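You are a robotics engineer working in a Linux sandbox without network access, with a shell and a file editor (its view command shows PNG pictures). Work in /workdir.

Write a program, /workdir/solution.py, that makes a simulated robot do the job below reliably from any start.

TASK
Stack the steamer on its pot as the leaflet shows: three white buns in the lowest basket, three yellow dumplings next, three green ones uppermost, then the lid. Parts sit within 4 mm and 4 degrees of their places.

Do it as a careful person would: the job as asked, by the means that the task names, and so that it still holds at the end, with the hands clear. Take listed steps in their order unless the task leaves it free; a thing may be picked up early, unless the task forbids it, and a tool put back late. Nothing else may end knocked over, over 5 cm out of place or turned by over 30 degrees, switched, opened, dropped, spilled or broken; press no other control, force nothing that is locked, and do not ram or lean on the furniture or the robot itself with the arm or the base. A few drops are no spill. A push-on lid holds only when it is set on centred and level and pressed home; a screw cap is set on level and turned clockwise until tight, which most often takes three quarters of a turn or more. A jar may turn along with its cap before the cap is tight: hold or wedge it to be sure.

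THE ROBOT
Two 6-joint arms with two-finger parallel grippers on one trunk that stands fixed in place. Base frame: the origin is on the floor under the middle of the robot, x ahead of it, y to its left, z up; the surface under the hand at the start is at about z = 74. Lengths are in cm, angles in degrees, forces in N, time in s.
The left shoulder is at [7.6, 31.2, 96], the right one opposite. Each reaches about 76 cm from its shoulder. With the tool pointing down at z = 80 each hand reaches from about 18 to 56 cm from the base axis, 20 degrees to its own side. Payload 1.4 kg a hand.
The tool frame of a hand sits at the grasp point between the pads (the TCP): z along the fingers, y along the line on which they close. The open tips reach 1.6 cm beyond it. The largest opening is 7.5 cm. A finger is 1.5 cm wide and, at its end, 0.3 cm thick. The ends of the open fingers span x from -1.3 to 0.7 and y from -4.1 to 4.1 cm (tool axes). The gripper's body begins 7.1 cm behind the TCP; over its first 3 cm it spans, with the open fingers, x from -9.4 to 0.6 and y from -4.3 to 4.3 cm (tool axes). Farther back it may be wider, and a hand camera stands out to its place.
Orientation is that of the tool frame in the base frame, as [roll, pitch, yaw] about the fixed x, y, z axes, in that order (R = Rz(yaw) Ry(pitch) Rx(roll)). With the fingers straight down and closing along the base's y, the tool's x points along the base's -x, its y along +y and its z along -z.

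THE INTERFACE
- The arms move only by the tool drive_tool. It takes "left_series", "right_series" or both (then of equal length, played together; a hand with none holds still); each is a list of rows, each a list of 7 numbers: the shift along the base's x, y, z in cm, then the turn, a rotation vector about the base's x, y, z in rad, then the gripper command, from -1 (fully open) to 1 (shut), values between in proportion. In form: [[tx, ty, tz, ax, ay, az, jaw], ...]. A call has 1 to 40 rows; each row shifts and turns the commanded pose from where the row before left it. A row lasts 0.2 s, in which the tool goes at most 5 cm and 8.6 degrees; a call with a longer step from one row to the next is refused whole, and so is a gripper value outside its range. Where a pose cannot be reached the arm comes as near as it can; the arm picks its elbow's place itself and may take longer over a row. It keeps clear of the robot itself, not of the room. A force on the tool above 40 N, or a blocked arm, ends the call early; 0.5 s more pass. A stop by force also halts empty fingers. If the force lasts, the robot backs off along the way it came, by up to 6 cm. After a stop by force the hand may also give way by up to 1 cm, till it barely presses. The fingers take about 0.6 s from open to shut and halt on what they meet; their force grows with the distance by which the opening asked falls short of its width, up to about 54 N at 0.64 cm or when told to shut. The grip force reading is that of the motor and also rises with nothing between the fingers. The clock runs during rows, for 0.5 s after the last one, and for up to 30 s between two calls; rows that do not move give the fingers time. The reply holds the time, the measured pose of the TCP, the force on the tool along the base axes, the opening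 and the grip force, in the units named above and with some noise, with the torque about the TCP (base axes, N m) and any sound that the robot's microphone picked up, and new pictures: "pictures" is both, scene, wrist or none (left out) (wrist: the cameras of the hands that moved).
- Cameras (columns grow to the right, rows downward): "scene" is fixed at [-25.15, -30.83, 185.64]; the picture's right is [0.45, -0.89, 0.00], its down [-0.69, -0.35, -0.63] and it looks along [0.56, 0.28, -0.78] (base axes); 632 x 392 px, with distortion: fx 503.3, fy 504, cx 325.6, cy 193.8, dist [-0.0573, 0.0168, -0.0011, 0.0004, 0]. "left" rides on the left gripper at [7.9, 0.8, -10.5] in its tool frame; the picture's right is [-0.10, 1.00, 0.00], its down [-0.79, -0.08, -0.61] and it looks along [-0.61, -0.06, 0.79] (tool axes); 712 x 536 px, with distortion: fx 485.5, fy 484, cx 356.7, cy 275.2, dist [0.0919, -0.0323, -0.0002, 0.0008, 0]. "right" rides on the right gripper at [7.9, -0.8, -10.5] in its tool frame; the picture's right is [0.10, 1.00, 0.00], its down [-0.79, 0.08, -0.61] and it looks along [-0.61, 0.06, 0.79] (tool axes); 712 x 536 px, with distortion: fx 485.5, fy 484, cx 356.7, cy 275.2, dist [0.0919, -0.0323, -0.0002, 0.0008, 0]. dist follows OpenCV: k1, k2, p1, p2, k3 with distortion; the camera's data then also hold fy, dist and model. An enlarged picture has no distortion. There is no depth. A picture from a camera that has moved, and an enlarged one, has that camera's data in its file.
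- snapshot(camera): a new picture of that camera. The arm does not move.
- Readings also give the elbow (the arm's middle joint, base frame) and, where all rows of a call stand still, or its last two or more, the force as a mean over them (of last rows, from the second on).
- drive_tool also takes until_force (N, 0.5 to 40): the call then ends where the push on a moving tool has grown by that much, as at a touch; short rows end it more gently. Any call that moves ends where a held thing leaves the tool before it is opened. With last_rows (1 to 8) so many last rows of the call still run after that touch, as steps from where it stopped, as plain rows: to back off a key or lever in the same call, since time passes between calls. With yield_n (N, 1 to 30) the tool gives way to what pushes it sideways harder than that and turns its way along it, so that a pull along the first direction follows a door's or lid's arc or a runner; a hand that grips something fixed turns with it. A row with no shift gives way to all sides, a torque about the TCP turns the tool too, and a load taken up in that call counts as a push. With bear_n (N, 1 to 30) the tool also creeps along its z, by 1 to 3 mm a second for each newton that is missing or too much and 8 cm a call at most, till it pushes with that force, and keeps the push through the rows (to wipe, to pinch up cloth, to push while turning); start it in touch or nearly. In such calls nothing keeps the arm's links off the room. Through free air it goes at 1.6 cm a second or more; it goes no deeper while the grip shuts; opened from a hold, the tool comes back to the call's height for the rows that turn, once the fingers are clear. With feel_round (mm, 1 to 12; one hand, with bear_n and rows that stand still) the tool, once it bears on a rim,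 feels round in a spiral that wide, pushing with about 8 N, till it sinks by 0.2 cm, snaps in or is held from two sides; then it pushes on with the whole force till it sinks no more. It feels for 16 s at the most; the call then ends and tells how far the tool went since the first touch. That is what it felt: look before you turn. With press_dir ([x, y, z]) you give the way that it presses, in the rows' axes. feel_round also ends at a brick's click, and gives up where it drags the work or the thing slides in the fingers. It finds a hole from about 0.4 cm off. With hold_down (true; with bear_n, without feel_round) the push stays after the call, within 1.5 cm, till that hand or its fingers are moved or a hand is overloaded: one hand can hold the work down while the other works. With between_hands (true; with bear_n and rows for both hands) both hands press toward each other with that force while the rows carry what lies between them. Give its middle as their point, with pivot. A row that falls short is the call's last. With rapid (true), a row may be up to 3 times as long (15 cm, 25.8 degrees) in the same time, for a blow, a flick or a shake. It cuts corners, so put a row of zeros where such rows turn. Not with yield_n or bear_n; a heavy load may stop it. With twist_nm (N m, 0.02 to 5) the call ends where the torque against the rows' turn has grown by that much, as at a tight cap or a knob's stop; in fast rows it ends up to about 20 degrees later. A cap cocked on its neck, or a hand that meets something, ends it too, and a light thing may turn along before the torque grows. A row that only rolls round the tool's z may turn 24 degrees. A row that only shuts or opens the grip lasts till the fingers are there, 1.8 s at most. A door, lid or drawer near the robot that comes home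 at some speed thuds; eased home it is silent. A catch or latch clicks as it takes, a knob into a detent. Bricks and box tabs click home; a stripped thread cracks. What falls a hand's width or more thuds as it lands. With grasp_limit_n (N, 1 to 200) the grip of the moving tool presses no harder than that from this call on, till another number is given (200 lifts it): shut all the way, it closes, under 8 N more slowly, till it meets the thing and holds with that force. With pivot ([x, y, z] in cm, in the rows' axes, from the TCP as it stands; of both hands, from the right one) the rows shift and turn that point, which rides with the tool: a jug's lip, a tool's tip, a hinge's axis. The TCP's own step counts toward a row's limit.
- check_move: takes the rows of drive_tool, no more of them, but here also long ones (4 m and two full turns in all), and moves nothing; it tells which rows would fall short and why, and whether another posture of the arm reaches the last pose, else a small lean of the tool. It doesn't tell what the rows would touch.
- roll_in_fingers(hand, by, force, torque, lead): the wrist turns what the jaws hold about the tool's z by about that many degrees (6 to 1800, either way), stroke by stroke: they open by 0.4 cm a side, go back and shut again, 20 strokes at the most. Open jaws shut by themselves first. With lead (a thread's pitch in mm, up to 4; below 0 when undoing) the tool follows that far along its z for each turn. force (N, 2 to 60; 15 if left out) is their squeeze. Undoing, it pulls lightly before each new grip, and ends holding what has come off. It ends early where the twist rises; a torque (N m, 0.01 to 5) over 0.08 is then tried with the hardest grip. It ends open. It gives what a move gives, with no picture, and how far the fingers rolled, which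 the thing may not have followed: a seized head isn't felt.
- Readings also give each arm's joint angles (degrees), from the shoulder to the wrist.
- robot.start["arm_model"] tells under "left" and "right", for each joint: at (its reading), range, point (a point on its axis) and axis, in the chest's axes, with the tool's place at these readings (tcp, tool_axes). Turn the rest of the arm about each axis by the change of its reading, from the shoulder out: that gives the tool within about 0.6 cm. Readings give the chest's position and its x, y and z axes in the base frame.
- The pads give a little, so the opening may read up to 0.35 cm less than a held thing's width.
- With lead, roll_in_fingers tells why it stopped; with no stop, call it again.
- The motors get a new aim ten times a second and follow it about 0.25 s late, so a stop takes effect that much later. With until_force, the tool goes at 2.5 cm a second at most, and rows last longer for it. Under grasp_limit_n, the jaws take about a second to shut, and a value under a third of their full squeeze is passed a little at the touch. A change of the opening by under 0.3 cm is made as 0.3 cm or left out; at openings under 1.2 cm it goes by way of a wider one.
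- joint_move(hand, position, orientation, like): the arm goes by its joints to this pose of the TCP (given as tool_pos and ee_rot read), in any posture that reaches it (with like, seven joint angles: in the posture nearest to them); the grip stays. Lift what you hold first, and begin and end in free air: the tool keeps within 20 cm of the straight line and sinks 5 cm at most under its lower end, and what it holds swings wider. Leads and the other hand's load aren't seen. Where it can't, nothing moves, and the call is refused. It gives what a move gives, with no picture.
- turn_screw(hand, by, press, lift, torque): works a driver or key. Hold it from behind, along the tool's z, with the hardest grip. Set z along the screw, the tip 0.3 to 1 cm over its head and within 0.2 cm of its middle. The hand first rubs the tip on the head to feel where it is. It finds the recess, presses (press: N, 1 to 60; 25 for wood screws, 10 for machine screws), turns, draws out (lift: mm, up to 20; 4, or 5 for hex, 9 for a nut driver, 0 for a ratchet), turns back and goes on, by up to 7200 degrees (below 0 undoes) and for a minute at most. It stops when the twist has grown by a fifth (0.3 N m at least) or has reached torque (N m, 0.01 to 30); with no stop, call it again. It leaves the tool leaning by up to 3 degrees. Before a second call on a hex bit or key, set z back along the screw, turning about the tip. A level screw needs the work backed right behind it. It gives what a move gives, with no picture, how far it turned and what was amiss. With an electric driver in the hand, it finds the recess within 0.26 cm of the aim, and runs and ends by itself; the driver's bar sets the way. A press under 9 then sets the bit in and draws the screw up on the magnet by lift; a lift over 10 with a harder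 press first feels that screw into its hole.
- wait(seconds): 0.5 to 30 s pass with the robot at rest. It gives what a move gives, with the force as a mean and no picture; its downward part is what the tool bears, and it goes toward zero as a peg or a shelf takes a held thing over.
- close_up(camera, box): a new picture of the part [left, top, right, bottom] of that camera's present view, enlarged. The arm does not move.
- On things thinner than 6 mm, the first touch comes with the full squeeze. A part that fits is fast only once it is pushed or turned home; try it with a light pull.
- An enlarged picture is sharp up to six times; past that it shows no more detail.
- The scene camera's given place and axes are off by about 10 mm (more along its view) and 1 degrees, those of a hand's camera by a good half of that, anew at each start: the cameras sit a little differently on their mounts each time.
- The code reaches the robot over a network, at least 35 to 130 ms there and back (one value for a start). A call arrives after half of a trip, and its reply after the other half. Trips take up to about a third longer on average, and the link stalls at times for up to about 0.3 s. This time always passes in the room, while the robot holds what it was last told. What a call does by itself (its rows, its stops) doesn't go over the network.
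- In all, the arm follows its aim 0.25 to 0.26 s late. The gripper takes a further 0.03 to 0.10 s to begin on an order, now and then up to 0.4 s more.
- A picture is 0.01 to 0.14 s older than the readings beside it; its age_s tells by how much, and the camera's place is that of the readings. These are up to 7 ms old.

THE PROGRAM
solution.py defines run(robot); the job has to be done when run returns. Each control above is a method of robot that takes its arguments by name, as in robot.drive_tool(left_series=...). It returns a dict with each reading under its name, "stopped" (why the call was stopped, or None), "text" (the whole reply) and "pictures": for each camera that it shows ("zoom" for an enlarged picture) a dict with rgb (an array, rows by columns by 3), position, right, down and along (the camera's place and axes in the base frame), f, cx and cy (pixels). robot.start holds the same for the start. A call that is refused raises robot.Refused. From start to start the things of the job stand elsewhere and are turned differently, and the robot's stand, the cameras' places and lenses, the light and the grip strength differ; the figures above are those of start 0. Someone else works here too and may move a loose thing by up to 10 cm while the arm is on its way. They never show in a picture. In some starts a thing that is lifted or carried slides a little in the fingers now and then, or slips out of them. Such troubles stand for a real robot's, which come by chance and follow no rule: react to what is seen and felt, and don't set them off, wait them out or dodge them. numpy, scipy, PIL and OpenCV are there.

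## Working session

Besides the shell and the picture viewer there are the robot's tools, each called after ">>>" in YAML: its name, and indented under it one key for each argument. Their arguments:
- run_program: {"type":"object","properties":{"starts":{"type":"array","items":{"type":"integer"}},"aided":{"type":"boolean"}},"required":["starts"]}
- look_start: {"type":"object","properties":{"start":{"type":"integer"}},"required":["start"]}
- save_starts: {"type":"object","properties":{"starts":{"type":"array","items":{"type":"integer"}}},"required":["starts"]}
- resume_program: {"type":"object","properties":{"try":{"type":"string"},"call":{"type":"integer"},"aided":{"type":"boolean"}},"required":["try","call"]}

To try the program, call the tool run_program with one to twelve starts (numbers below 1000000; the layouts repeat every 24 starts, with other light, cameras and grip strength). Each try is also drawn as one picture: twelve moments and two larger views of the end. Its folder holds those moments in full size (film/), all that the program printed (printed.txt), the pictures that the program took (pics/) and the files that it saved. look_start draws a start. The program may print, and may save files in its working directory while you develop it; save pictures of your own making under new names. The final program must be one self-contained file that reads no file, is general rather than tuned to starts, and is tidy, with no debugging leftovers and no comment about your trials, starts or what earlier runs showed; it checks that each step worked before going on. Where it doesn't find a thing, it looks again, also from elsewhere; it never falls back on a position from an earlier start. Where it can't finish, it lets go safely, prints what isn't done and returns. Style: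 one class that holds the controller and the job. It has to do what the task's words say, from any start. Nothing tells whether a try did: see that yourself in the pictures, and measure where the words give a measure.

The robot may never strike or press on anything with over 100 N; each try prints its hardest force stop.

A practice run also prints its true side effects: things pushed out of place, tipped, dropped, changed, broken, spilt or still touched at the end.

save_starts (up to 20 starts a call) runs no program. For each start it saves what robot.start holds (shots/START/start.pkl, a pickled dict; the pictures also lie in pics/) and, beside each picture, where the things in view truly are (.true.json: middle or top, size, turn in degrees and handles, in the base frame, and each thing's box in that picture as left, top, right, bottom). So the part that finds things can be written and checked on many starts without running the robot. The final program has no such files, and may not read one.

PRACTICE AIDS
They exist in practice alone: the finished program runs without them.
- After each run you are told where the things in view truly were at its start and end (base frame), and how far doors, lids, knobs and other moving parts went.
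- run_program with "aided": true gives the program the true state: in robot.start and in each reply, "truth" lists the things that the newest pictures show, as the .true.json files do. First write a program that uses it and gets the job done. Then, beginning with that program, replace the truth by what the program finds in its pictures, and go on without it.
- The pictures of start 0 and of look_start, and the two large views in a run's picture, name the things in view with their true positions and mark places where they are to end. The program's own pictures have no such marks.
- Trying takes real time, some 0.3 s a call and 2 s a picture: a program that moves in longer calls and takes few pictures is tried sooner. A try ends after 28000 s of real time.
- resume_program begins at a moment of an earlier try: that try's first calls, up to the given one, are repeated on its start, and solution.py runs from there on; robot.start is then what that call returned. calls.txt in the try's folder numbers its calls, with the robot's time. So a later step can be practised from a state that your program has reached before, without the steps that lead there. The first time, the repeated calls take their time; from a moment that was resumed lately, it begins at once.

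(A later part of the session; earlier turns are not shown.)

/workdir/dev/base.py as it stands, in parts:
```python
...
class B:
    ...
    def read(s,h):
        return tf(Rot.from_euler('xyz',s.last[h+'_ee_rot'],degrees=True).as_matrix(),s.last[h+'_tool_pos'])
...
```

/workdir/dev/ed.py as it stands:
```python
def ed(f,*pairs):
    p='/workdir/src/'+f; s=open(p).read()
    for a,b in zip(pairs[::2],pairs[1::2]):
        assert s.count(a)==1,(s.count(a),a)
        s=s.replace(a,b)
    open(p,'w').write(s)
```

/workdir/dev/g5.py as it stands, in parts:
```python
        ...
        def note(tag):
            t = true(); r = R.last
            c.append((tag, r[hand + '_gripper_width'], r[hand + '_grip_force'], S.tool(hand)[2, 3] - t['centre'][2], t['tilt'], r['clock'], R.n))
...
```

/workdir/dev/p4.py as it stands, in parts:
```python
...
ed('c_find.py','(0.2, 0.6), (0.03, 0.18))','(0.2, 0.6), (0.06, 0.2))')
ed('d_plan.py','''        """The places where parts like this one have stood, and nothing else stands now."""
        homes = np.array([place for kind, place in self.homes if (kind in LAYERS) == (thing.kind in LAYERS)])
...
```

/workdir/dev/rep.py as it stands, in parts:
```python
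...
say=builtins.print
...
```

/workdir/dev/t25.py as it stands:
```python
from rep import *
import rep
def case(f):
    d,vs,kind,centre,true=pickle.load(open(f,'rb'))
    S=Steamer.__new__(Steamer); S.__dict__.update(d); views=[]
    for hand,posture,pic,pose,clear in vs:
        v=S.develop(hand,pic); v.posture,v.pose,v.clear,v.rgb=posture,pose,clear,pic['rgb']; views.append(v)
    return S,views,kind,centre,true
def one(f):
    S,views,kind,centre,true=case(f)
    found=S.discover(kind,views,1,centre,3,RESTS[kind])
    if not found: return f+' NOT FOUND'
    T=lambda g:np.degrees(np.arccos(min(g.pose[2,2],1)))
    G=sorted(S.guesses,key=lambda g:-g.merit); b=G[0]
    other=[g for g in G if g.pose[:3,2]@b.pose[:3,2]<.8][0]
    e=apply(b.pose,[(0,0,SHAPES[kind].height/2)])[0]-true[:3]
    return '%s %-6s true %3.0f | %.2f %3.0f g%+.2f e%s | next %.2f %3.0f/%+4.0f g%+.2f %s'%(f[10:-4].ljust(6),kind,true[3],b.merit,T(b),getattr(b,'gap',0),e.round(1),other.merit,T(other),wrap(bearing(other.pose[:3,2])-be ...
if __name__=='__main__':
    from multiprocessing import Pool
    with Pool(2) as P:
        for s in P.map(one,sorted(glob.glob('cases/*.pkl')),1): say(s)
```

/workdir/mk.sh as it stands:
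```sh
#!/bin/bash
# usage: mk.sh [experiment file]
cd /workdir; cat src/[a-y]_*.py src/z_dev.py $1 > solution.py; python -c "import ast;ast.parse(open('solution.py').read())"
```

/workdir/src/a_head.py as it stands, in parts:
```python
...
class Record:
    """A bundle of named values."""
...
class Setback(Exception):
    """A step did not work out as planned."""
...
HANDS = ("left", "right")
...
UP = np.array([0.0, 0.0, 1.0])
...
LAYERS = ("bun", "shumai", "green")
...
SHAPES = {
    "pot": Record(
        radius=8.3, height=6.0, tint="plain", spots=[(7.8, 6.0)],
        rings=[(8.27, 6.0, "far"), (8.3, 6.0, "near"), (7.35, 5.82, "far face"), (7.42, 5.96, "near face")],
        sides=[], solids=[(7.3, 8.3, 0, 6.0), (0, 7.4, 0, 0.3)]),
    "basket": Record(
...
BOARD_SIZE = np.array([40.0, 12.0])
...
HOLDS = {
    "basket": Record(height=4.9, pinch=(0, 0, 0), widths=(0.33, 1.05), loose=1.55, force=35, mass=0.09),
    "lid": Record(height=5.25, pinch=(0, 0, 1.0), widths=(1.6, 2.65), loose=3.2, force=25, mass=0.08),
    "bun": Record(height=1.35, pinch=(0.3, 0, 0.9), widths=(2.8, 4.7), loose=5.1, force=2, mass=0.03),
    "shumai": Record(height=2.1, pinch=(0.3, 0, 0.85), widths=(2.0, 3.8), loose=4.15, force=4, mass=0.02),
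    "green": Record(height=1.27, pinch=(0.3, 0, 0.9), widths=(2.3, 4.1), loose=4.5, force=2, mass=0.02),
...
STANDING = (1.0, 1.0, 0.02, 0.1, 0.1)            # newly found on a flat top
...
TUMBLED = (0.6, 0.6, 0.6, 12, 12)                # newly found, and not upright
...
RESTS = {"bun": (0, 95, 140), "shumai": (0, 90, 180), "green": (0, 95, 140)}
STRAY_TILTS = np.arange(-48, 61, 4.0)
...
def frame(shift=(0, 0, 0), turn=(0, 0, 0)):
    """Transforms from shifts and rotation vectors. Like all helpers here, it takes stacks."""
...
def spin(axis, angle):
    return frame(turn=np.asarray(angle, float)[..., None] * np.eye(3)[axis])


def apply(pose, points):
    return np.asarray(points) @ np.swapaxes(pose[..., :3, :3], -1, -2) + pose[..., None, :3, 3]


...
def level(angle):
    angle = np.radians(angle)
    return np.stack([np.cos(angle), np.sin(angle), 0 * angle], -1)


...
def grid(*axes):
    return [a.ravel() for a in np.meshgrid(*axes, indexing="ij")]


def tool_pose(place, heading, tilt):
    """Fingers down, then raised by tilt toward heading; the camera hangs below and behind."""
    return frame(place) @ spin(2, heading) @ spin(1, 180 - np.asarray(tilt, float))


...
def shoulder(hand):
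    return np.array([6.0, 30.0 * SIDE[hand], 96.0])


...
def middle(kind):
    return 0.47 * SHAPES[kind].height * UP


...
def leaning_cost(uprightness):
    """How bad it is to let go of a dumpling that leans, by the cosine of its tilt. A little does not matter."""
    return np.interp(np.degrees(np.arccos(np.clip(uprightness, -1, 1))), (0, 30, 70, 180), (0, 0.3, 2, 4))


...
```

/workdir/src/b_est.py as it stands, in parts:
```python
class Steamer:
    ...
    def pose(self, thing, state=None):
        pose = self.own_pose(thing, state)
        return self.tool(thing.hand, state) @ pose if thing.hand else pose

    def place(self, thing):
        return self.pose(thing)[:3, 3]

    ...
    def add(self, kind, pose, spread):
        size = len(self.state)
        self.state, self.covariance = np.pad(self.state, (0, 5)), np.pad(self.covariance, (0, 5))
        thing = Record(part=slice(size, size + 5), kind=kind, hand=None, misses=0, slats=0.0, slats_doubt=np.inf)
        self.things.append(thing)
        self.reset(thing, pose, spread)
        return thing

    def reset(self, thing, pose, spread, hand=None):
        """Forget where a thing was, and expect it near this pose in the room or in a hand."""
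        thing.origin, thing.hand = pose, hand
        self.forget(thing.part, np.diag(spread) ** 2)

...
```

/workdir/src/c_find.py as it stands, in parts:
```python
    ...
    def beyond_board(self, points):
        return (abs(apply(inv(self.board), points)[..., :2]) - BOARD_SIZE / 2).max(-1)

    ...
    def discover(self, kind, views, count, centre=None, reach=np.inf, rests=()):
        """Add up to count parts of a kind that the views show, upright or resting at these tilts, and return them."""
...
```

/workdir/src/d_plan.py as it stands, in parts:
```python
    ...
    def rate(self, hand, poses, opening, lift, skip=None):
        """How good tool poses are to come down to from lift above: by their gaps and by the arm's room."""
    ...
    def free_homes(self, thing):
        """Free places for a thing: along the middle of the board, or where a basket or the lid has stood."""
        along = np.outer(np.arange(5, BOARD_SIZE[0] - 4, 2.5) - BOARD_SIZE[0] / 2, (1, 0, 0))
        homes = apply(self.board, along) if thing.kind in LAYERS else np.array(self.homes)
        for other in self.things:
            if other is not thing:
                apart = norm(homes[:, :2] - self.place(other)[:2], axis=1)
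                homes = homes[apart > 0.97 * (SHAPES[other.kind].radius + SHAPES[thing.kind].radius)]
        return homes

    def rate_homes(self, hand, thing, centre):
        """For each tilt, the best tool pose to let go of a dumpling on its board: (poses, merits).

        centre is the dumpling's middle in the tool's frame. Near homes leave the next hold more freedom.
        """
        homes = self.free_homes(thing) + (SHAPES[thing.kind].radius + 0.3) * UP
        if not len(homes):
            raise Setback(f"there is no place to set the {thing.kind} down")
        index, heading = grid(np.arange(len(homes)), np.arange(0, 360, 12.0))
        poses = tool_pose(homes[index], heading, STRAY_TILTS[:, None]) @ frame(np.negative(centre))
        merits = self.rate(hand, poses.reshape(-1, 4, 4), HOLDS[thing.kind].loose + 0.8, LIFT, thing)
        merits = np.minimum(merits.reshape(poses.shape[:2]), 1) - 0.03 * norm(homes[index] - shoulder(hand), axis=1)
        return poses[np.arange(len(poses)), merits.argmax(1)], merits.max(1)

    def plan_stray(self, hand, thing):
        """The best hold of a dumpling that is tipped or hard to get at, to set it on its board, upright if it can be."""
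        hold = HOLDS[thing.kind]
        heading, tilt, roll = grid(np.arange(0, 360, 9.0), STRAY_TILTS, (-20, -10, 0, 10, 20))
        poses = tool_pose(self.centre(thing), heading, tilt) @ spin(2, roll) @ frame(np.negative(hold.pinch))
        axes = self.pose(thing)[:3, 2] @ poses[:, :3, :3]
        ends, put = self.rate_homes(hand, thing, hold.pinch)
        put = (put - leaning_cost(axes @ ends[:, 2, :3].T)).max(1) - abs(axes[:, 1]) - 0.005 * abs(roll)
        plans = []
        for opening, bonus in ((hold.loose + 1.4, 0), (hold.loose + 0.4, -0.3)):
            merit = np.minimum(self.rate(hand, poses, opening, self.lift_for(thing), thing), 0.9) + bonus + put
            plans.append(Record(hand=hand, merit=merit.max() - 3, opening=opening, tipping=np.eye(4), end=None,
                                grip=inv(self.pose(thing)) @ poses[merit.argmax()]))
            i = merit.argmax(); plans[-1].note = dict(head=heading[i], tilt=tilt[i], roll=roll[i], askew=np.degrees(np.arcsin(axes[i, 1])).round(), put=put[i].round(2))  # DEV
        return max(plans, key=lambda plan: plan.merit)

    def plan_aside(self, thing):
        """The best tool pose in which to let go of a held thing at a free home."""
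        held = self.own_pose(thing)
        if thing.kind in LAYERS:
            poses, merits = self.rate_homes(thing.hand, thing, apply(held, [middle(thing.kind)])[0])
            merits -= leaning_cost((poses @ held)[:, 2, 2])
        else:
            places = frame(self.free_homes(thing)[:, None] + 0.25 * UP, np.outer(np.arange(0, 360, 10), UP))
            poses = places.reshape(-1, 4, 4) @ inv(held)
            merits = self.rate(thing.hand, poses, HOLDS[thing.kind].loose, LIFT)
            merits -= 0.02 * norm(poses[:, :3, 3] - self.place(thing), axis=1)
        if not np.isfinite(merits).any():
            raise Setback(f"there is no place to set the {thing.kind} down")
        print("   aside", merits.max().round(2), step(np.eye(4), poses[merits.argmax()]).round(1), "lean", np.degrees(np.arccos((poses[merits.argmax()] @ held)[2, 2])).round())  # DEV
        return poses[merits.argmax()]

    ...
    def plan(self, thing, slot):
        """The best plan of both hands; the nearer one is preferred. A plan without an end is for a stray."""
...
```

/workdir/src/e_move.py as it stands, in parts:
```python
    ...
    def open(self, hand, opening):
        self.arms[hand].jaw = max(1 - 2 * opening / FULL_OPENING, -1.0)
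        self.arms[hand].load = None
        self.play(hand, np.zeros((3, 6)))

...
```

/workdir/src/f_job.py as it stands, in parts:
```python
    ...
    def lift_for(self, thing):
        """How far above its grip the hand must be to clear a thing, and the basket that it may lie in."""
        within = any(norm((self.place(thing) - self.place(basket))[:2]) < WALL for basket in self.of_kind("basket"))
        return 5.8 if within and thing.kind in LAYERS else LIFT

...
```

```bash
cd /workdir/dev; cat > p5.py <<'EOF'
from ed import ed
s=open('/workdir/src/d_plan.py').read()
ed('d_plan.py',s[s.index('    def plan_stray('):s.index('    def plan_aside(')],'''    def plan_stray(self, hand, thing):
        """The best hold by which to set a dumpling that is tipped or hemmed in on its board, as upright as can be.

        Where room is short, the fingers open less, and at last take it by their very tips.
        """
        hold = HOLDS[thing.kind]
        heading, tilt, roll = grid(np.arange(0, 360, 7.5), STRAY_TILTS, (-20, -10, 0, 10, 20))
        holds = tool_pose(self.centre(thing), heading, tilt) @ spin(2, roll)
        axes = self.pose(thing)[:3, 2] @ holds[:, :3, :3]
        ends, put = self.rate_homes(hand, thing, hold.pinch)
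        put = (put - leaning_cost(axes @ ends[:, 2, :3].T)).max(1) - abs(axes[:, 1]) - 0.005 * abs(roll)
        plans = []
        for room, pinch, cost in ((1.4, hold.pinch, 0), (0.4, hold.pinch, 0.3), (0.4, (0.1, 0, 1.3), 0.8)):
            poses, opening = holds @ frame(np.negative(pinch)), hold.loose + room
            merit = np.minimum(self.rate(hand, poses, opening, self.lift_for(thing), thing), 0.9) + put - cost
            plans.append(Record(hand=hand, merit=merit.max() - 3, opening=opening, tipping=np.eye(4), end=None,
                                grip=inv(self.pose(thing)) @ poses[merit.argmax()]))
            i = merit.argmax(); plans[-1].note = dict(head=heading[i], tilt=tilt[i], roll=roll[i], askew=np.degrees(np.arcsin(axes[i, 1])).round(), put=put[i].round(2), cost=cost)  # DEV
        return max(plans, key=lambda plan: plan.merit)

''')
EOF
python3 p5.py; cat > t26.py <<'EOF'
from t25 import *
import rep,time
S,views,kind,centre,true=case('cases/034_2_514.pkl')
t=S.discover(kind,views,1,centre,3,RESTS[kind])[0]
rep.print=say
pot=S.place(S.base.thing); say(S.centre(t),pot,norm((S.centre(t)-pot)[:2]))
def show():
    t0=time.time(); P=[S.plan_stray(h,t) for h in HANDS]; p=max(P,key=lambda p:p.merit)
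    say(S.centre(t).round(1),p.hand,'%.2f'%(p.merit+3),{k:float(v) for k,v in p.note.items()},'%.1fs'%(time.time()-t0))
show()
S.add('basket',frame(pot+(0,0,10.2)),STANDING)
for ang in (110,130,150,170,190,210,230):
    c=pot+9.5*level(ang); c[2]=75.8
    S.reset(t,frame(c,90*level(ang))@frame(-middle(kind)),TUMBLED); show()
EOF
time timeout 550 python3 t26.py
```

```text
[53.71  1.99 75.92] [62.66  4.68 74.02] 9.350126615330185Traceback (most recent call last):
  File "/workdir/dev/t26.py", line 10, in <module>
    show()
    ~~~~^^
  File "/workdir/dev/t26.py", line 8, in show
    t0=time.time(); P=[S.plan_stray(h,t) for h in HANDS]; p=max(P,key=lambda p:p.merit)
                       ~~~~~~~~~~~~^^^^^
  File "<string>", line 1136, in plan_stray
  File "<string>", line 1120, in rate_homes
rep.Setback: there is no place to set the shumai down

real	0m2.037s
user	0m1.960s
sys	0m0.068s
```

```bash
cd /workdir/dev; cat > p6.py <<'EOF'
from ed import ed
ed('d_plan.py','''        """Free places for a thing: along the middle of the board, or where a basket or the lid has stood."""
        along = np.outer(np.arange(5, BOARD_SIZE[0] - 4, 2.5) - BOARD_SIZE[0] / 2, (1, 0, 0))
        homes = apply(self.board, along) if thing.kind in LAYERS else np.array(self.homes)
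''','''        """Free places for a thing: on the board, or where a basket or the lid has stood."""
        on_board = np.transpose(grid(np.linspace(-0.41, 0.41, 15), (-0.22, 0, 0.22), [0])) * (*BOARD_SIZE, 0)
        homes = apply(self.board, on_board) if thing.kind in LAYERS else np.array(self.homes)
''',
'''        centre is the dumpling's middle in the tool's frame. Near homes leave the next hold more freedom.
        """
        homes = self.free_homes(thing) + (SHAPES[thing.kind].radius + 0.3) * UP
        if not len(homes):
            raise Setback(f"there is no place to set the {thing.kind} down")
        index, heading = grid(np.arange(len(homes)), np.arange(0, 360, 12.0))
''','''        centre is its middle in the tool's frame. Homes near the arm and far from the board's edge are best.
        """
        homes = self.free_homes(thing) + (SHAPES[thing.kind].radius + 0.3) * UP
        if not len(homes):
            raise Setback(f"there is no place to set the {thing.kind} down")
        costs = 0.03 * norm(homes - shoulder(hand), axis=1) + 0.2 * (self.beyond_board(homes) + BOARD_SIZE[1] / 2)
        index, heading = grid(np.argsort(costs)[:8], np.arange(0, 360, 12.0))
''',
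'''        merits = np.minimum(merits.reshape(poses.shape[:2]), 1) - 0.03 * norm(homes[index] - shoulder(hand), axis=1)
''','''        merits = np.minimum(merits.reshape(poses.shape[:2]), 1) - costs[index]
''')
EOF
python3 p6.py; time timeout 550 python3 t26.py
```

```text
[53.71  1.99 75.92] [62.66  4.68 74.02] 9.350126615330185
[53.7  2.  75.9] left -1.13 {'head': 7.5, 'tilt': 44.0, 'roll': -20.0, 'askew': -6.0, 'put': -0.85, 'cost': 0.0} 5.8s
[59.4 13.6 75.8] left -3.34 {'head': 285.0, 'tilt': 48.0, 'roll': 0.0, 'askew': 85.0, 'put': -3.62, 'cost': 0.0} 4.2s
[56.6 12.  75.8] left -3.12 {'head': 307.5, 'tilt': 48.0, 'roll': 0.0, 'askew': 87.0, 'put': -3.67, 'cost': 0.0} 6.2s
[54.4  9.4 75.8] left -3.44 {'head': 330.0, 'tilt': 48.0, 'roll': 0.0, 'askew': 90.0, 'put': -3.71, 'cost': 0.0} 7.0s
[53.3  6.3 75.8] left -3.18 {'head': 352.5, 'tilt': 48.0, 'roll': 0.0, 'askew': 87.0, 'put': -3.7, 'cost': 0.0} 5.7s
[53.3  3.  75.8] left -4.04 {'head': 7.5, 'tilt': 52.0, 'roll': -20.0, 'askew': 71.0, 'put': -3.46, 'cost': 0.8} 4.6s
[54.4 -0.1 75.8] left -3.03 {'head': 15.0, 'tilt': 52.0, 'roll': -20.0, 'askew': 74.0, 'put': -3.49, 'cost': 0.0} 5.6s
[56.6 -2.6 75.8] right -5.26 {'head': 52.5, 'tilt': 48.0, 'roll': 20.0, 'askew': 72.0, 'put': -4.23, 'cost': 0.8} 4.2s
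real	0m46.818s
user	0m46.697s
sys	0m0.100s
```

```bash
cd /workdir; ./mk.sh; python3 -c "import ast;ast.parse(open('solution.py').read())"; python3 -m pyflakes solution.py 2>&1 | head
```

```text
python3.13: No module named pyflakes
```

>>> run_program:
  starts: [25,27,36,39,43,44,45,47,48,49,50,51]
  aided: true

```text
start 25: the program ran to its end; ended at 1289 s after 634 calls; force stops 0; side effects: none; picture: runs/035_start25/film.png
truly, at the start (base frame, cm): steamer pot middle [63.3, 3.9, 77.0], turned -135.0 degrees; steamer basket middle [73.8, 38.1, 76.9], turned -141.0 degrees; pork bun middle [61.4, 23.5, 76.9], turned -98.0 degrees; pork bun middle [42.0, 14.3, 76.9], turned 102.0 degrees; pork bun middle [55.3, 18.0, 76.9], turned -18.0 degrees; steamer basket middle [80.6, 16.4, 76.9], turned -136.0 degrees; shumai dumpling middle [36.0, 8.7, 76.8], turned -178.0 degrees; shumai dumpling middle [60.2, 30.9, 76.8], turned -138.0 degrees; shumai dumpling middle [49.3, 12.5, 76.8], turned 62.0 degrees; steamer basket middle [49.0, -12.2, 76.9], turned -95.0 degrees; cabbage dumpling middle [54.2, 25.3, 76.8], turned -58.0 degrees; cabbage dumpling middle [43.2, 6.9, 76.8], turned 142.0 degrees; cabbage dumpling middle [48.1, 19.8, 76.8], turned 22.0 degrees; steamer lid middle [30.2, -7.6, 76.9], turned -135.0 degrees; dumpling board middle [50.2, 17.5, 74.6], turned -138.0 degrees
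truly, at the end (base frame, cm): steamer pot middle [63.3, 3.9, 77.0], turned -135.0 degrees; steamer basket middle [63.3, 3.9, 82.1], turned -136.0 degrees; steamer basket middle [63.1, 4.0, 92.1], turned -136.0 degrees; steamer basket middle [63.3, 4.0, 87.1], turned -136.0 degrees; steamer lid middle [63.1, 3.9, 97.1], turned 179.0 degrees; knurled nut middle [15.7, -44.0, 74.7], turned -135.0 degrees; knurled nut middle [20.5, -48.8, 74.7], turned -135.0 degrees; bearing block middle [16.3, -53.0, 75.6], turned -135.0 degrees; dough ramp middle [17.7, -62.2, 76.9], turned -135.0 degrees; side frame middle [5.1, -57.8, 78.4], turned -135.0 degrees; dumpling board middle [50.3, 17.4, 74.6], turned -137.0 degrees
calls 634 clock 1288.5 cpu 154

start 27: the program ran to its end; ended at 1299 s after 613 calls; force stops 0; side effects: none; picture: runs/035_start27/film.png
truly, at the start (base frame, cm): steamer pot middle [63.3, 3.9, 77.0], turned -135.0 degrees; steamer basket middle [75.1, 40.1, 76.9], turned -137.0 degrees; pork bun middle [61.9, 22.7, 76.9], turned -95.0 degrees; pork bun middle [43.0, 12.6, 76.9], turned 105.0 degrees; pork bun middle [56.1, 16.9, 76.9], turned -15.0 degrees; steamer basket middle [79.0, 20.0, 76.9], turned -138.0 degrees; shumai dumpling middle [37.2, 6.8, 76.8], turned -175.0 degrees; shumai dumpling middle [60.4, 30.0, 76.8], turned -135.0 degrees; shumai dumpling middle [50.3, 11.1, 76.8], turned 65.0 degrees; steamer basket middle [46.4, -16.3, 76.9], turned -82.0 degrees; cabbage dumpling middle [54.6, 24.2, 76.8], turned -55.0 degrees; cabbage dumpling middle [44.5, 5.3, 76.8], turned 145.0 degrees; cabbage dumpling middle [48.8, 18.4, 76.8], turned 25.0 degrees; steamer lid middle [26.2, -9.6, 76.9], turned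 -131.0 degrees; dumpling board middle [51.0, 16.2, 74.6], turned -135.0 degrees; knurled nut middle [15.7, -44.0, 74.7], turned -135.0 degrees
truly, at the end (base frame, cm): steamer pot middle [64.3, 3.2, 77.0], turned -135.0 degrees; steamer basket middle [64.1, 3.2, 82.1], turned -140.0 degrees; pork bun middle [66.5, 0.0, 82.1], turned -88.0 degrees; pork bun middle [61.0, 1.1, 82.1], turned -172.0 degrees; pork bun middle [59.1, 5.5, 82.2], turned -163.0 degrees; steamer basket middle [79.0, 20.0, 76.9], turned -138.0 degrees; shumai dumpling middle [37.2, 6.8, 76.8], turned -175.0 degrees; shumai dumpling middle [60.4, 30.0, 76.8], turned -135.0 degrees; shumai dumpling middle [50.3, 11.1, 76.8], turned 65.0 degrees; steamer basket middle [46.4, -16.3, 76.9], turned -82.0 degrees; cabbage dumpling middle [54.6, 24.2, 76.8], turned -55.0 degrees; cabbage dumpling middle [44.5, 5.2, 76.8], turned 145.0 degrees; cabbage dumpling middle [48.8, 18.4, 76.8], turned 25.0 degrees; steamer lid middle [26.2, -9.6, 76.9], turned -131.0 degrees; knurled nut middle [15.7, -44.0, 74.7], turned -135.0 degrees; knurled nut middle [20.5, -48.8, 74.7], turned -135.0 degrees
calls 613 clock 1298.9 cpu 182

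start 36: the program ran to its end; ended at 1390 s after 723 calls; force stops 0; side effects: none; picture: runs/035_start36/film.png
truly, at the start (base frame, cm): steamer pot middle [63.3, 3.9, 77.0], turned -135.0 degrees; steamer basket middle [74.2, 38.4, 76.9], turned -144.0 degrees; pork bun middle [61.2, 23.9, 76.9], turned -96.0 degrees; pork bun middle [42.2, 14.1, 76.9], turned 104.0 degrees; pork bun middle [55.3, 18.2, 76.9], turned -16.0 degrees; steamer basket middle [80.5, 16.2, 76.9], turned -131.0 degrees; shumai dumpling middle [36.3, 8.4, 76.8], turned -176.0 degrees; shumai dumpling middle [59.8, 31.2, 76.8], turned -136.0 degrees; shumai dumpling middle [49.4, 12.5, 76.8], turned 64.0 degrees; steamer basket middle [48.6, -14.2, 76.9], turned -90.0 degrees; cabbage dumpling middle [53.9, 25.5, 76.8], turned -56.0 degrees; cabbage dumpling middle [43.5, 6.8, 76.8], turned 144.0 degrees; cabbage dumpling middle [48.1, 19.8, 76.8], turned 24.0 degrees; steamer lid middle [29.1, -8.3, 76.9], turned -136.0 degrees; dumpling board middle [50.2, 17.6, 74.6], turned -136.0 degrees
truly, at the end (base frame, cm): steamer pot middle [63.3, 3.9, 77.0], turned -135.0 degrees; steamer basket middle [63.2, 4.1, 82.1], turned -135.0 degrees; steamer basket middle [63.3, 4.0, 87.1], turned -135.0 degrees; steamer basket middle [63.3, 4.0, 92.1], turned -135.0 degrees; steamer lid middle [63.3, 4.0, 97.1], turned 178.0 degrees; knurled nut middle [15.7, -44.0, 74.7], turned -135.0 degrees; knurled nut middle [20.5, -48.8, 74.7], turned -135.0 degrees; bearing block middle [16.3, -53.0, 75.6], turned -135.0 degrees; dough ramp middle [17.7, -62.2, 76.9], turned -135.0 degrees; side frame middle [5.1, -57.8, 78.4], turned -135.0 degrees; dumpling board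 middle [50.2, 17.6, 74.6], turned -136.0 degrees
calls 723 clock 1389.7 cpu 156

start 39: the program ran to its end; ended at 1153 s after 586 calls; force stops 0; side effects: none; picture: runs/035_start39/film.png
truly, at the start (base frame, cm): steamer pot middle [63.3, 3.9, 77.0], turned -135.0 degrees; steamer basket middle [74.1, 38.9, 76.9], turned -135.0 degrees; pork bun middle [62.7, 24.4, 76.9], turned -94.0 degrees; pork bun middle [44.0, 14.0, 76.9], turned 106.0 degrees; pork bun middle [57.0, 18.5, 76.9], turned -14.0 degrees; steamer basket middle [79.8, 16.7, 76.9], turned -130.0 degrees; shumai dumpling middle [38.3, 8.1, 76.8], turned -174.0 degrees; shumai dumpling middle [61.1, 31.6, 76.8], turned -134.0 degrees; shumai dumpling middle [51.3, 12.6, 76.8], turned 66.0 degrees; steamer basket middle [49.0, -12.2, 76.9], turned -95.0 degrees; cabbage dumpling middle [55.4, 25.7, 76.8], turned -54.0 degrees; cabbage dumpling middle [45.6, 6.7, 76.8], turned 146.0 degrees; cabbage dumpling middle [49.7, 19.9, 76.8], turned 26.0 degrees; steamer lid middle [31.0, -3.2, 76.9], turned -135.0 degrees; dumpling board middle [51.9, 17.7, 74.6], turned -134.0 degrees
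truly, at the end (base frame, cm): steamer pot middle [63.3, 3.9, 77.0], turned -135.0 degrees; steamer basket middle [63.4, 4.0, 82.1], turned -135.0 degrees; steamer basket middle [63.3, 4.0, 87.1], turned -135.0 degrees; steamer basket middle [63.4, 4.1, 92.1], turned -135.0 degrees; steamer lid middle [63.3, 4.1, 97.1], turned -28.0 degrees; knurled nut middle [15.7, -44.0, 74.7], turned -135.0 degrees; knurled nut middle [20.5, -48.8, 74.7], turned -135.0 degrees; bearing block middle [16.3, -53.0, 75.6], turned -135.0 degrees; bridge bar middle [9.0, -54.0, 74.6], turned -135.0 degrees; side frame middle [5.1, -57.8, 78.4], turned -135.0 degrees; dumpling board middle [51.9, 17.7, 74.6], turned -134.0 degrees
calls 586 clock 1152.5 cpu 148

start 43: the program ran to its end; ended at 1118 s after 580 calls; force stops 0; side effects: none; picture: runs/035_start43/film.png
truly, at the start (base frame, cm): steamer pot middle [63.3, 3.9, 77.0], turned -135.0 degrees; steamer basket middle [76.5, 39.5, 76.9], turned -132.0 degrees; pork bun middle [60.4, 23.7, 76.9], turned -93.0 degrees; pork bun middle [41.8, 13.1, 76.9], turned 107.0 degrees; pork bun middle [54.7, 17.8, 76.9], turned -13.0 degrees; steamer basket middle [79.4, 18.2, 76.9], turned -115.0 degrees; shumai dumpling middle [36.2, 7.1, 76.8], turned -173.0 degrees; shumai dumpling middle [58.7, 31.0, 76.8], turned -133.0 degrees; shumai dumpling middle [49.1, 11.8, 76.8], turned 67.0 degrees; steamer basket middle [47.1, -15.4, 76.9], turned -80.0 degrees; cabbage dumpling middle [53.0, 25.0, 76.8], turned -53.0 degrees; cabbage dumpling middle [43.5, 5.8, 76.8], turned 147.0 degrees; cabbage dumpling middle [47.4, 19.0, 76.8], turned 27.0 degrees; steamer lid middle [29.3, -5.5, 76.9], turned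 -138.0 degrees; dumpling board middle [49.7, 16.9, 74.6], turned -133.0 degrees
truly, at the end (base frame, cm): steamer pot middle [63.3, 3.9, 77.0], turned -135.0 degrees; steamer basket middle [63.3, 3.9, 82.1], turned -135.0 degrees; steamer basket middle [63.3, 3.9, 87.1], turned -135.0 degrees; steamer basket middle [63.3, 4.0, 92.1], turned -135.0 degrees; steamer lid middle [63.4, 3.9, 97.1], turned 177.0 degrees; dumpling board middle [50.3, 16.9, 74.6], turned -133.0 degrees
calls 580 clock 1117.9 cpu 133

start 44: the program ran to its end; ended at 1071 s after 522 calls; force stops 0; side effects: none; picture: runs/035_start44/film.png
truly, at the start (base frame, cm): steamer pot middle [63.3, 3.9, 77.0], turned -135.0 degrees; steamer basket middle [75.8, 40.8, 76.9], turned -139.0 degrees; pork bun middle [60.3, 22.5, 76.9], turned -96.0 degrees; pork bun middle [41.3, 12.7, 76.9], turned 104.0 degrees; pork bun middle [54.5, 16.8, 76.9], turned -16.0 degrees; steamer basket middle [80.7, 15.4, 76.9], turned -138.0 degrees; shumai dumpling middle [35.4, 7.0, 76.8], turned -176.0 degrees; shumai dumpling middle [59.0, 29.8, 76.8], turned -136.0 degrees; shumai dumpling middle [48.6, 11.1, 76.8], turned 64.0 degrees; steamer basket middle [47.8, -14.7, 76.9], turned -107.0 degrees; cabbage dumpling middle [53.1, 24.1, 76.8], turned -56.0 degrees; cabbage dumpling middle [42.7, 5.4, 76.8], turned 144.0 degrees; cabbage dumpling middle [47.2, 18.4, 76.8], turned 24.0 degrees; steamer lid middle [30.0, -6.6, 76.9], turned -135.0 degrees; dumpling board middle [49.4, 16.2, 74.6], turned -136.0 degrees
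truly, at the end (base frame, cm): steamer pot middle [63.3, 3.9, 77.0], turned -135.0 degrees; steamer basket middle [63.3, 3.9, 82.1], turned -135.0 degrees; steamer basket middle [63.3, 4.0, 87.1], turned -135.0 degrees; steamer basket middle [63.4, 3.9, 92.1], turned -136.0 degrees; steamer lid middle [63.3, 3.8, 97.1], turned -23.0 degrees; knurled nut middle [15.7, -44.0, 74.7], turned -135.0 degrees; knurled nut middle [20.5, -48.8, 74.7], turned -135.0 degrees; dough ramp middle [17.7, -62.2, 76.9], turned -135.0 degrees; dumpling board middle [49.4, 16.2, 74.6], turned -136.0 degrees
calls 522 clock 1070.6 cpu 129

start 45: the program ran to its end; ended at 1568 s after 848 calls; force stops 0; side effects: st bun2 broken; st shumai2 broken; picture: runs/035_start45/film.png
truly, at the start (base frame, cm): steamer pot middle [63.3, 3.9, 77.0], turned -135.0 degrees; steamer basket middle [72.7, 38.1, 76.9], turned -136.0 degrees; pork bun middle [61.9, 23.1, 76.9], turned -95.0 degrees; pork bun middle [43.0, 13.1, 76.9], turned 105.0 degrees; pork bun middle [56.1, 17.3, 76.9], turned -15.0 degrees; steamer basket middle [79.5, 20.3, 76.9], turned -137.0 degrees; shumai dumpling middle [37.2, 7.3, 76.8], turned -175.0 degrees; shumai dumpling middle [60.5, 30.4, 76.8], turned -135.0 degrees; shumai dumpling middle [50.3, 11.6, 76.8], turned 65.0 degrees; steamer basket middle [49.0, -12.2, 76.9], turned -95.0 degrees; cabbage dumpling middle [54.6, 24.6, 76.8], turned -55.0 degrees; cabbage dumpling middle [44.5, 5.8, 76.8], turned 145.0 degrees; cabbage dumpling middle [48.8, 18.9, 76.8], turned 25.0 degrees; steamer lid middle [27.9, -7.6, 76.9], turned -142.0 degrees; dumpling board middle [51.0, 16.7, 74.6], turned -135.0 degrees
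truly, at the end (base frame, cm): steamer pot middle [64.1, 4.2, 77.0], turned -129.0 degrees; steamer basket middle [64.0, 4.2, 82.1], turned -140.0 degrees; steamer basket middle [64.1, 4.2, 87.1], turned -141.0 degrees; steamer basket middle [64.1, 4.2, 92.1], turned -140.0 degrees; steamer lid middle [64.1, 4.2, 97.1], turned 160.0 degrees; knurled nut middle [15.7, -44.0, 74.7], turned -135.0 degrees; knurled nut middle [20.5, -48.8, 74.7], turned -135.0 degrees; bearing block middle [16.3, -53.0, 75.6], turned -135.0 degrees; dough ramp middle [17.7, -62.2, 76.9], turned -135.0 degrees; side frame middle [5.1, -57.8, 78.4], turned -135.0 degrees; dumpling board middle [51.4, 16.2, 74.6], turned -135.0 degrees
calls 848 clock 1568.3 cpu 185

start 47: the program ran to its end; ended at 1087 s after 563 calls; force stops 0; side effects: none; picture: runs/035_start47/film.png
truly, at the start (base frame, cm): steamer pot middle [63.3, 3.9, 77.0], turned -135.0 degrees; steamer basket middle [75.6, 41.6, 76.9], turned -135.0 degrees; pork bun middle [61.2, 23.4, 76.9], turned -96.0 degrees; pork bun middle [42.1, 13.7, 76.9], turned 104.0 degrees; pork bun middle [55.3, 17.7, 76.9], turned -16.0 degrees; steamer basket middle [79.4, 18.2, 76.9], turned -115.0 degrees; shumai dumpling middle [36.2, 8.0, 76.8], turned -176.0 degrees; shumai dumpling middle [59.9, 30.7, 76.8], turned -136.0 degrees; shumai dumpling middle [49.4, 12.1, 76.8], turned 64.0 degrees; steamer basket middle [49.0, -12.2, 76.9], turned -95.0 degrees; cabbage dumpling middle [53.9, 25.1, 76.8], turned -56.0 degrees; cabbage dumpling middle [43.5, 6.4, 76.8], turned 144.0 degrees; cabbage dumpling middle [48.0, 19.4, 76.8], turned 24.0 degrees; steamer lid middle [26.8, -8.9, 76.9], turned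 -139.0 degrees; knurled nut middle [15.7, -44.0, 74.7], turned -135.0 degrees; dumpling board middle [50.2, 17.1, 74.6], turned -136.0 degrees
truly, at the end (base frame, cm): steamer pot middle [63.3, 3.9, 77.0], turned -135.0 degrees; steamer basket middle [63.3, 4.0, 82.1], turned -136.0 degrees; steamer basket middle [63.4, 4.0, 87.1], turned -136.0 degrees; steamer basket middle [63.2, 4.0, 92.1], turned -136.0 degrees; steamer lid middle [63.2, 3.9, 97.1], turned 163.0 degrees; knurled nut middle [15.7, -44.0, 74.7], turned -135.0 degrees; knurled nut middle [20.5, -48.8, 74.7], turned -135.0 degrees; bearing block middle [16.3, -53.0, 75.6], turned -135.0 degrees; dough ramp middle [17.7, -62.2, 76.9], turned -135.0 degrees; side frame middle [5.1, -57.8, 78.4], turned -135.0 degrees; dumpling board middle [50.2, 17.1, 74.6], turned -136.0 degrees
calls 563 clock 1087.1 cpu 118

start 48: the program ran to its end; ended at 1316 s after 722 calls; force stops 0; side effects: none; picture: runs/035_start48/film.png
truly, at the start (base frame, cm): steamer pot middle [63.3, 3.9, 77.0], turned -135.0 degrees; steamer basket middle [71.9, 37.6, 76.9], turned -135.0 degrees; pork bun middle [60.1, 21.7, 76.9], turned -96.0 degrees; pork bun middle [41.0, 12.0, 76.9], turned 104.0 degrees; pork bun middle [54.2, 16.0, 76.9], turned -16.0 degrees; steamer basket middle [80.5, 16.2, 76.9], turned -124.0 degrees; shumai dumpling middle [35.1, 6.3, 76.8], turned -176.0 degrees; shumai dumpling middle [58.8, 29.0, 76.8], turned -136.0 degrees; shumai dumpling middle [48.2, 10.3, 76.8], turned 64.0 degrees; steamer basket middle [46.4, -15.9, 76.9], turned -70.0 degrees; cabbage dumpling middle [52.8, 23.3, 76.8], turned -56.0 degrees; cabbage dumpling middle [42.3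, 4.7, 76.8], turned 144.0 degrees; cabbage dumpling middle [46.9, 17.6, 76.8], turned 24.0 degrees; steamer lid middle [27.6, -7.6, 76.9], turned -133.0 degrees; dumpling board middle [49.1, 15.4, 74.6], turned -136.0 degrees
truly, at the end (base frame, cm): steamer pot middle [63.4, 3.9, 77.0], turned -135.0 degrees; steamer basket middle [63.7, 3.8, 82.1], turned -134.0 degrees; steamer basket middle [63.6, 3.9, 87.1], turned -135.0 degrees; steamer basket middle [63.4, 3.8, 92.1], turned -135.0 degrees; steamer lid middle [63.3, 3.9, 97.1], turned 143.0 degrees; dumpling board middle [49.1, 15.4, 74.6], turned -136.0 degrees
calls 722 clock 1315.7 cpu 146

start 49: the program ran to its end; ended at 840 s after 426 calls; force stops 0; side effects: none; picture: runs/035_start49/film.png
truly, at the start (base frame, cm): steamer pot middle [63.3, 3.9, 77.0], turned -135.0 degrees; steamer basket middle [73.8, 38.1, 76.9], turned -141.0 degrees; pork bun middle [61.4, 23.5, 76.9], turned -98.0 degrees; pork bun middle [42.0, 14.3, 76.9], turned 102.0 degrees; pork bun middle [55.3, 18.0, 76.9], turned -18.0 degrees; steamer basket middle [80.6, 16.4, 76.9], turned -136.0 degrees; shumai dumpling middle [36.0, 8.7, 76.8], turned -178.0 degrees; shumai dumpling middle [60.2, 30.9, 76.8], turned -138.0 degrees; shumai dumpling middle [49.3, 12.5, 76.8], turned 62.0 degrees; steamer basket middle [49.0, -12.2, 76.9], turned -95.0 degrees; cabbage dumpling middle [54.2, 25.3, 76.8], turned -58.0 degrees; cabbage dumpling middle [43.2, 6.9, 76.8], turned 142.0 degrees; cabbage dumpling middle [48.1, 19.8, 76.8], turned 22.0 degrees; steamer lid middle [30.2, -7.6, 76.9], turned -135.0 degrees; dumpling board middle [50.2, 17.5, 74.6], turned -138.0 degrees
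truly, at the end (base frame, cm): steamer pot middle [63.3, 3.9, 77.0], turned -135.0 degrees; steamer basket middle [63.3, 3.8, 82.1], turned -135.0 degrees; steamer basket middle [87.9, 15.2, 76.9], turned -135.0 degrees; shumai dumpling middle [59.9, 2.9, 87.0], turned -134.0 degrees; shumai dumpling middle [66.0, 1.4, 87.0], turned -102.0 degrees; shumai dumpling middle [64.1, 7.3, 87.0], turned 34.0 degrees; steamer basket middle [63.3, 3.9, 87.1], turned -135.0 degrees; cabbage dumpling middle [54.2, 25.3, 76.8], turned -58.0 degrees; cabbage dumpling middle [43.2, 6.9, 76.8], turned 142.0 degrees; cabbage dumpling middle [48.1, 19.8, 76.8], turned 22.0 degrees; steamer lid middle [30.2, -7.6, 76.9], turned -135.0 degrees; knurled nut middle [15.7, -44.0, 74.7], turned -135.0 degrees; knurled nut middle [20.5, -48.8, 74.7], turned -135.0 degrees; bearing block middle [16.3, -53.0, 75.6], turned -135.0 degrees; dough ramp middle [17.7, -62.2, 76.9], turned -135.0 degrees; side frame middle [5.1, -57.8, 78.4], turned -135.0 degrees
calls 426 clock 840.1 cpu 111

start 50: the program ran to its end; ended at 1138 s after 591 calls; force stops 0; side effects: none; picture: runs/035_start50/film.png
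truly, at the start (base frame, cm): steamer pot middle [63.3, 3.9, 77.0], turned -135.0 degrees; steamer basket middle [74.3, 38.6, 76.9], turned -136.0 degrees; pork bun middle [61.6, 23.4, 76.9], turned -96.0 degrees; pork bun middle [42.5, 13.8, 76.9], turned 104.0 degrees; pork bun middle [55.7, 17.8, 76.9], turned -16.0 degrees; steamer basket middle [80.1, 15.5, 76.9], turned -135.0 degrees; shumai dumpling middle [36.6, 8.2, 76.8], turned -176.0 degrees; shumai dumpling middle [60.3, 30.8, 76.8], turned -136.0 degrees; shumai dumpling middle [49.8, 12.1, 76.8], turned 64.0 degrees; steamer basket middle [47.8, -14.8, 76.9], turned -96.0 degrees; cabbage dumpling middle [54.4, 25.1, 76.8], turned -56.0 degrees; cabbage dumpling middle [43.8, 6.5, 76.8], turned 144.0 degrees; cabbage dumpling middle [48.5, 19.5, 76.8], turned 24.0 degrees; steamer lid middle [29.3, -7.3, 76.9], turned -129.0 degrees; dumpling board middle [50.6, 17.2, 74.6], turned -136.0 degrees
truly, at the end (base frame, cm): steamer pot middle [63.3, 3.9, 77.0], turned -135.0 degrees; steamer basket middle [63.3, 4.0, 82.1], turned -135.0 degrees; steamer basket middle [63.3, 4.0, 87.1], turned -134.0 degrees; steamer basket middle [63.3, 4.0, 92.1], turned -135.0 degrees; steamer lid middle [63.3, 3.9, 97.1], turned 173.0 degrees; dumpling board middle [50.6, 17.2, 74.6], turned -136.0 degrees
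calls 591 clock 1138.3 cpu 135

start 51: the program ran to its end; ended at 1228 s after 624 calls; force stops 0; side effects: none; picture: runs/035_start51/film.png
truly, at the start (base frame, cm): steamer pot middle [63.3, 3.9, 77.0], turned -135.0 degrees; steamer basket middle [75.1, 40.1, 76.9], turned -137.0 degrees; pork bun middle [61.9, 22.7, 76.9], turned -95.0 degrees; pork bun middle [43.0, 12.6, 76.9], turned 105.0 degrees; pork bun middle [56.1, 16.9, 76.9], turned -15.0 degrees; steamer basket middle [79.0, 20.0, 76.9], turned -138.0 degrees; shumai dumpling middle [37.2, 6.8, 76.8], turned -175.0 degrees; shumai dumpling middle [60.4, 30.0, 76.8], turned -135.0 degrees; shumai dumpling middle [50.3, 11.1, 76.8], turned 65.0 degrees; steamer basket middle [46.4, -16.3, 76.9], turned -82.0 degrees; cabbage dumpling middle [54.6, 24.2, 76.8], turned -55.0 degrees; cabbage dumpling middle [44.5, 5.3, 76.8], turned 145.0 degrees; cabbage dumpling middle [48.8, 18.4, 76.8], turned 25.0 degrees; steamer lid middle [26.2, -9.6, 76.9], turned -131.0 degrees; dumpling board middle [51.0, 16.2, 74.6], turned -135.0 degrees
truly, at the end (base frame, cm): steamer pot middle [63.3, 3.9, 77.0], turned -135.0 degrees; steamer basket middle [63.3, 4.1, 82.1], turned -135.0 degrees; steamer basket middle [63.2, 4.0, 87.1], turned -134.0 degrees; steamer basket middle [63.2, 3.9, 92.1], turned -135.0 degrees; steamer lid middle [63.3, 3.9, 97.1], turned 176.0 degrees; knurled nut middle [15.7, -44.0, 74.7], turned -135.0 degrees; bearing block middle [11.5, -48.2, 75.6], turned -135.0 degrees; bearing block middle [16.3, -53.0, 75.6], turned -135.0 degrees; bridge bar middle [9.0, -54.0, 74.6], turned -135.0 degrees; side frame middle [5.1, -57.8, 78.4], turned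 -135.0 degrees; dumpling board middle [51.1, 16.2, 74.6], turned -135.0 degrees
calls 624 clock 1227.5 cpu 137
```

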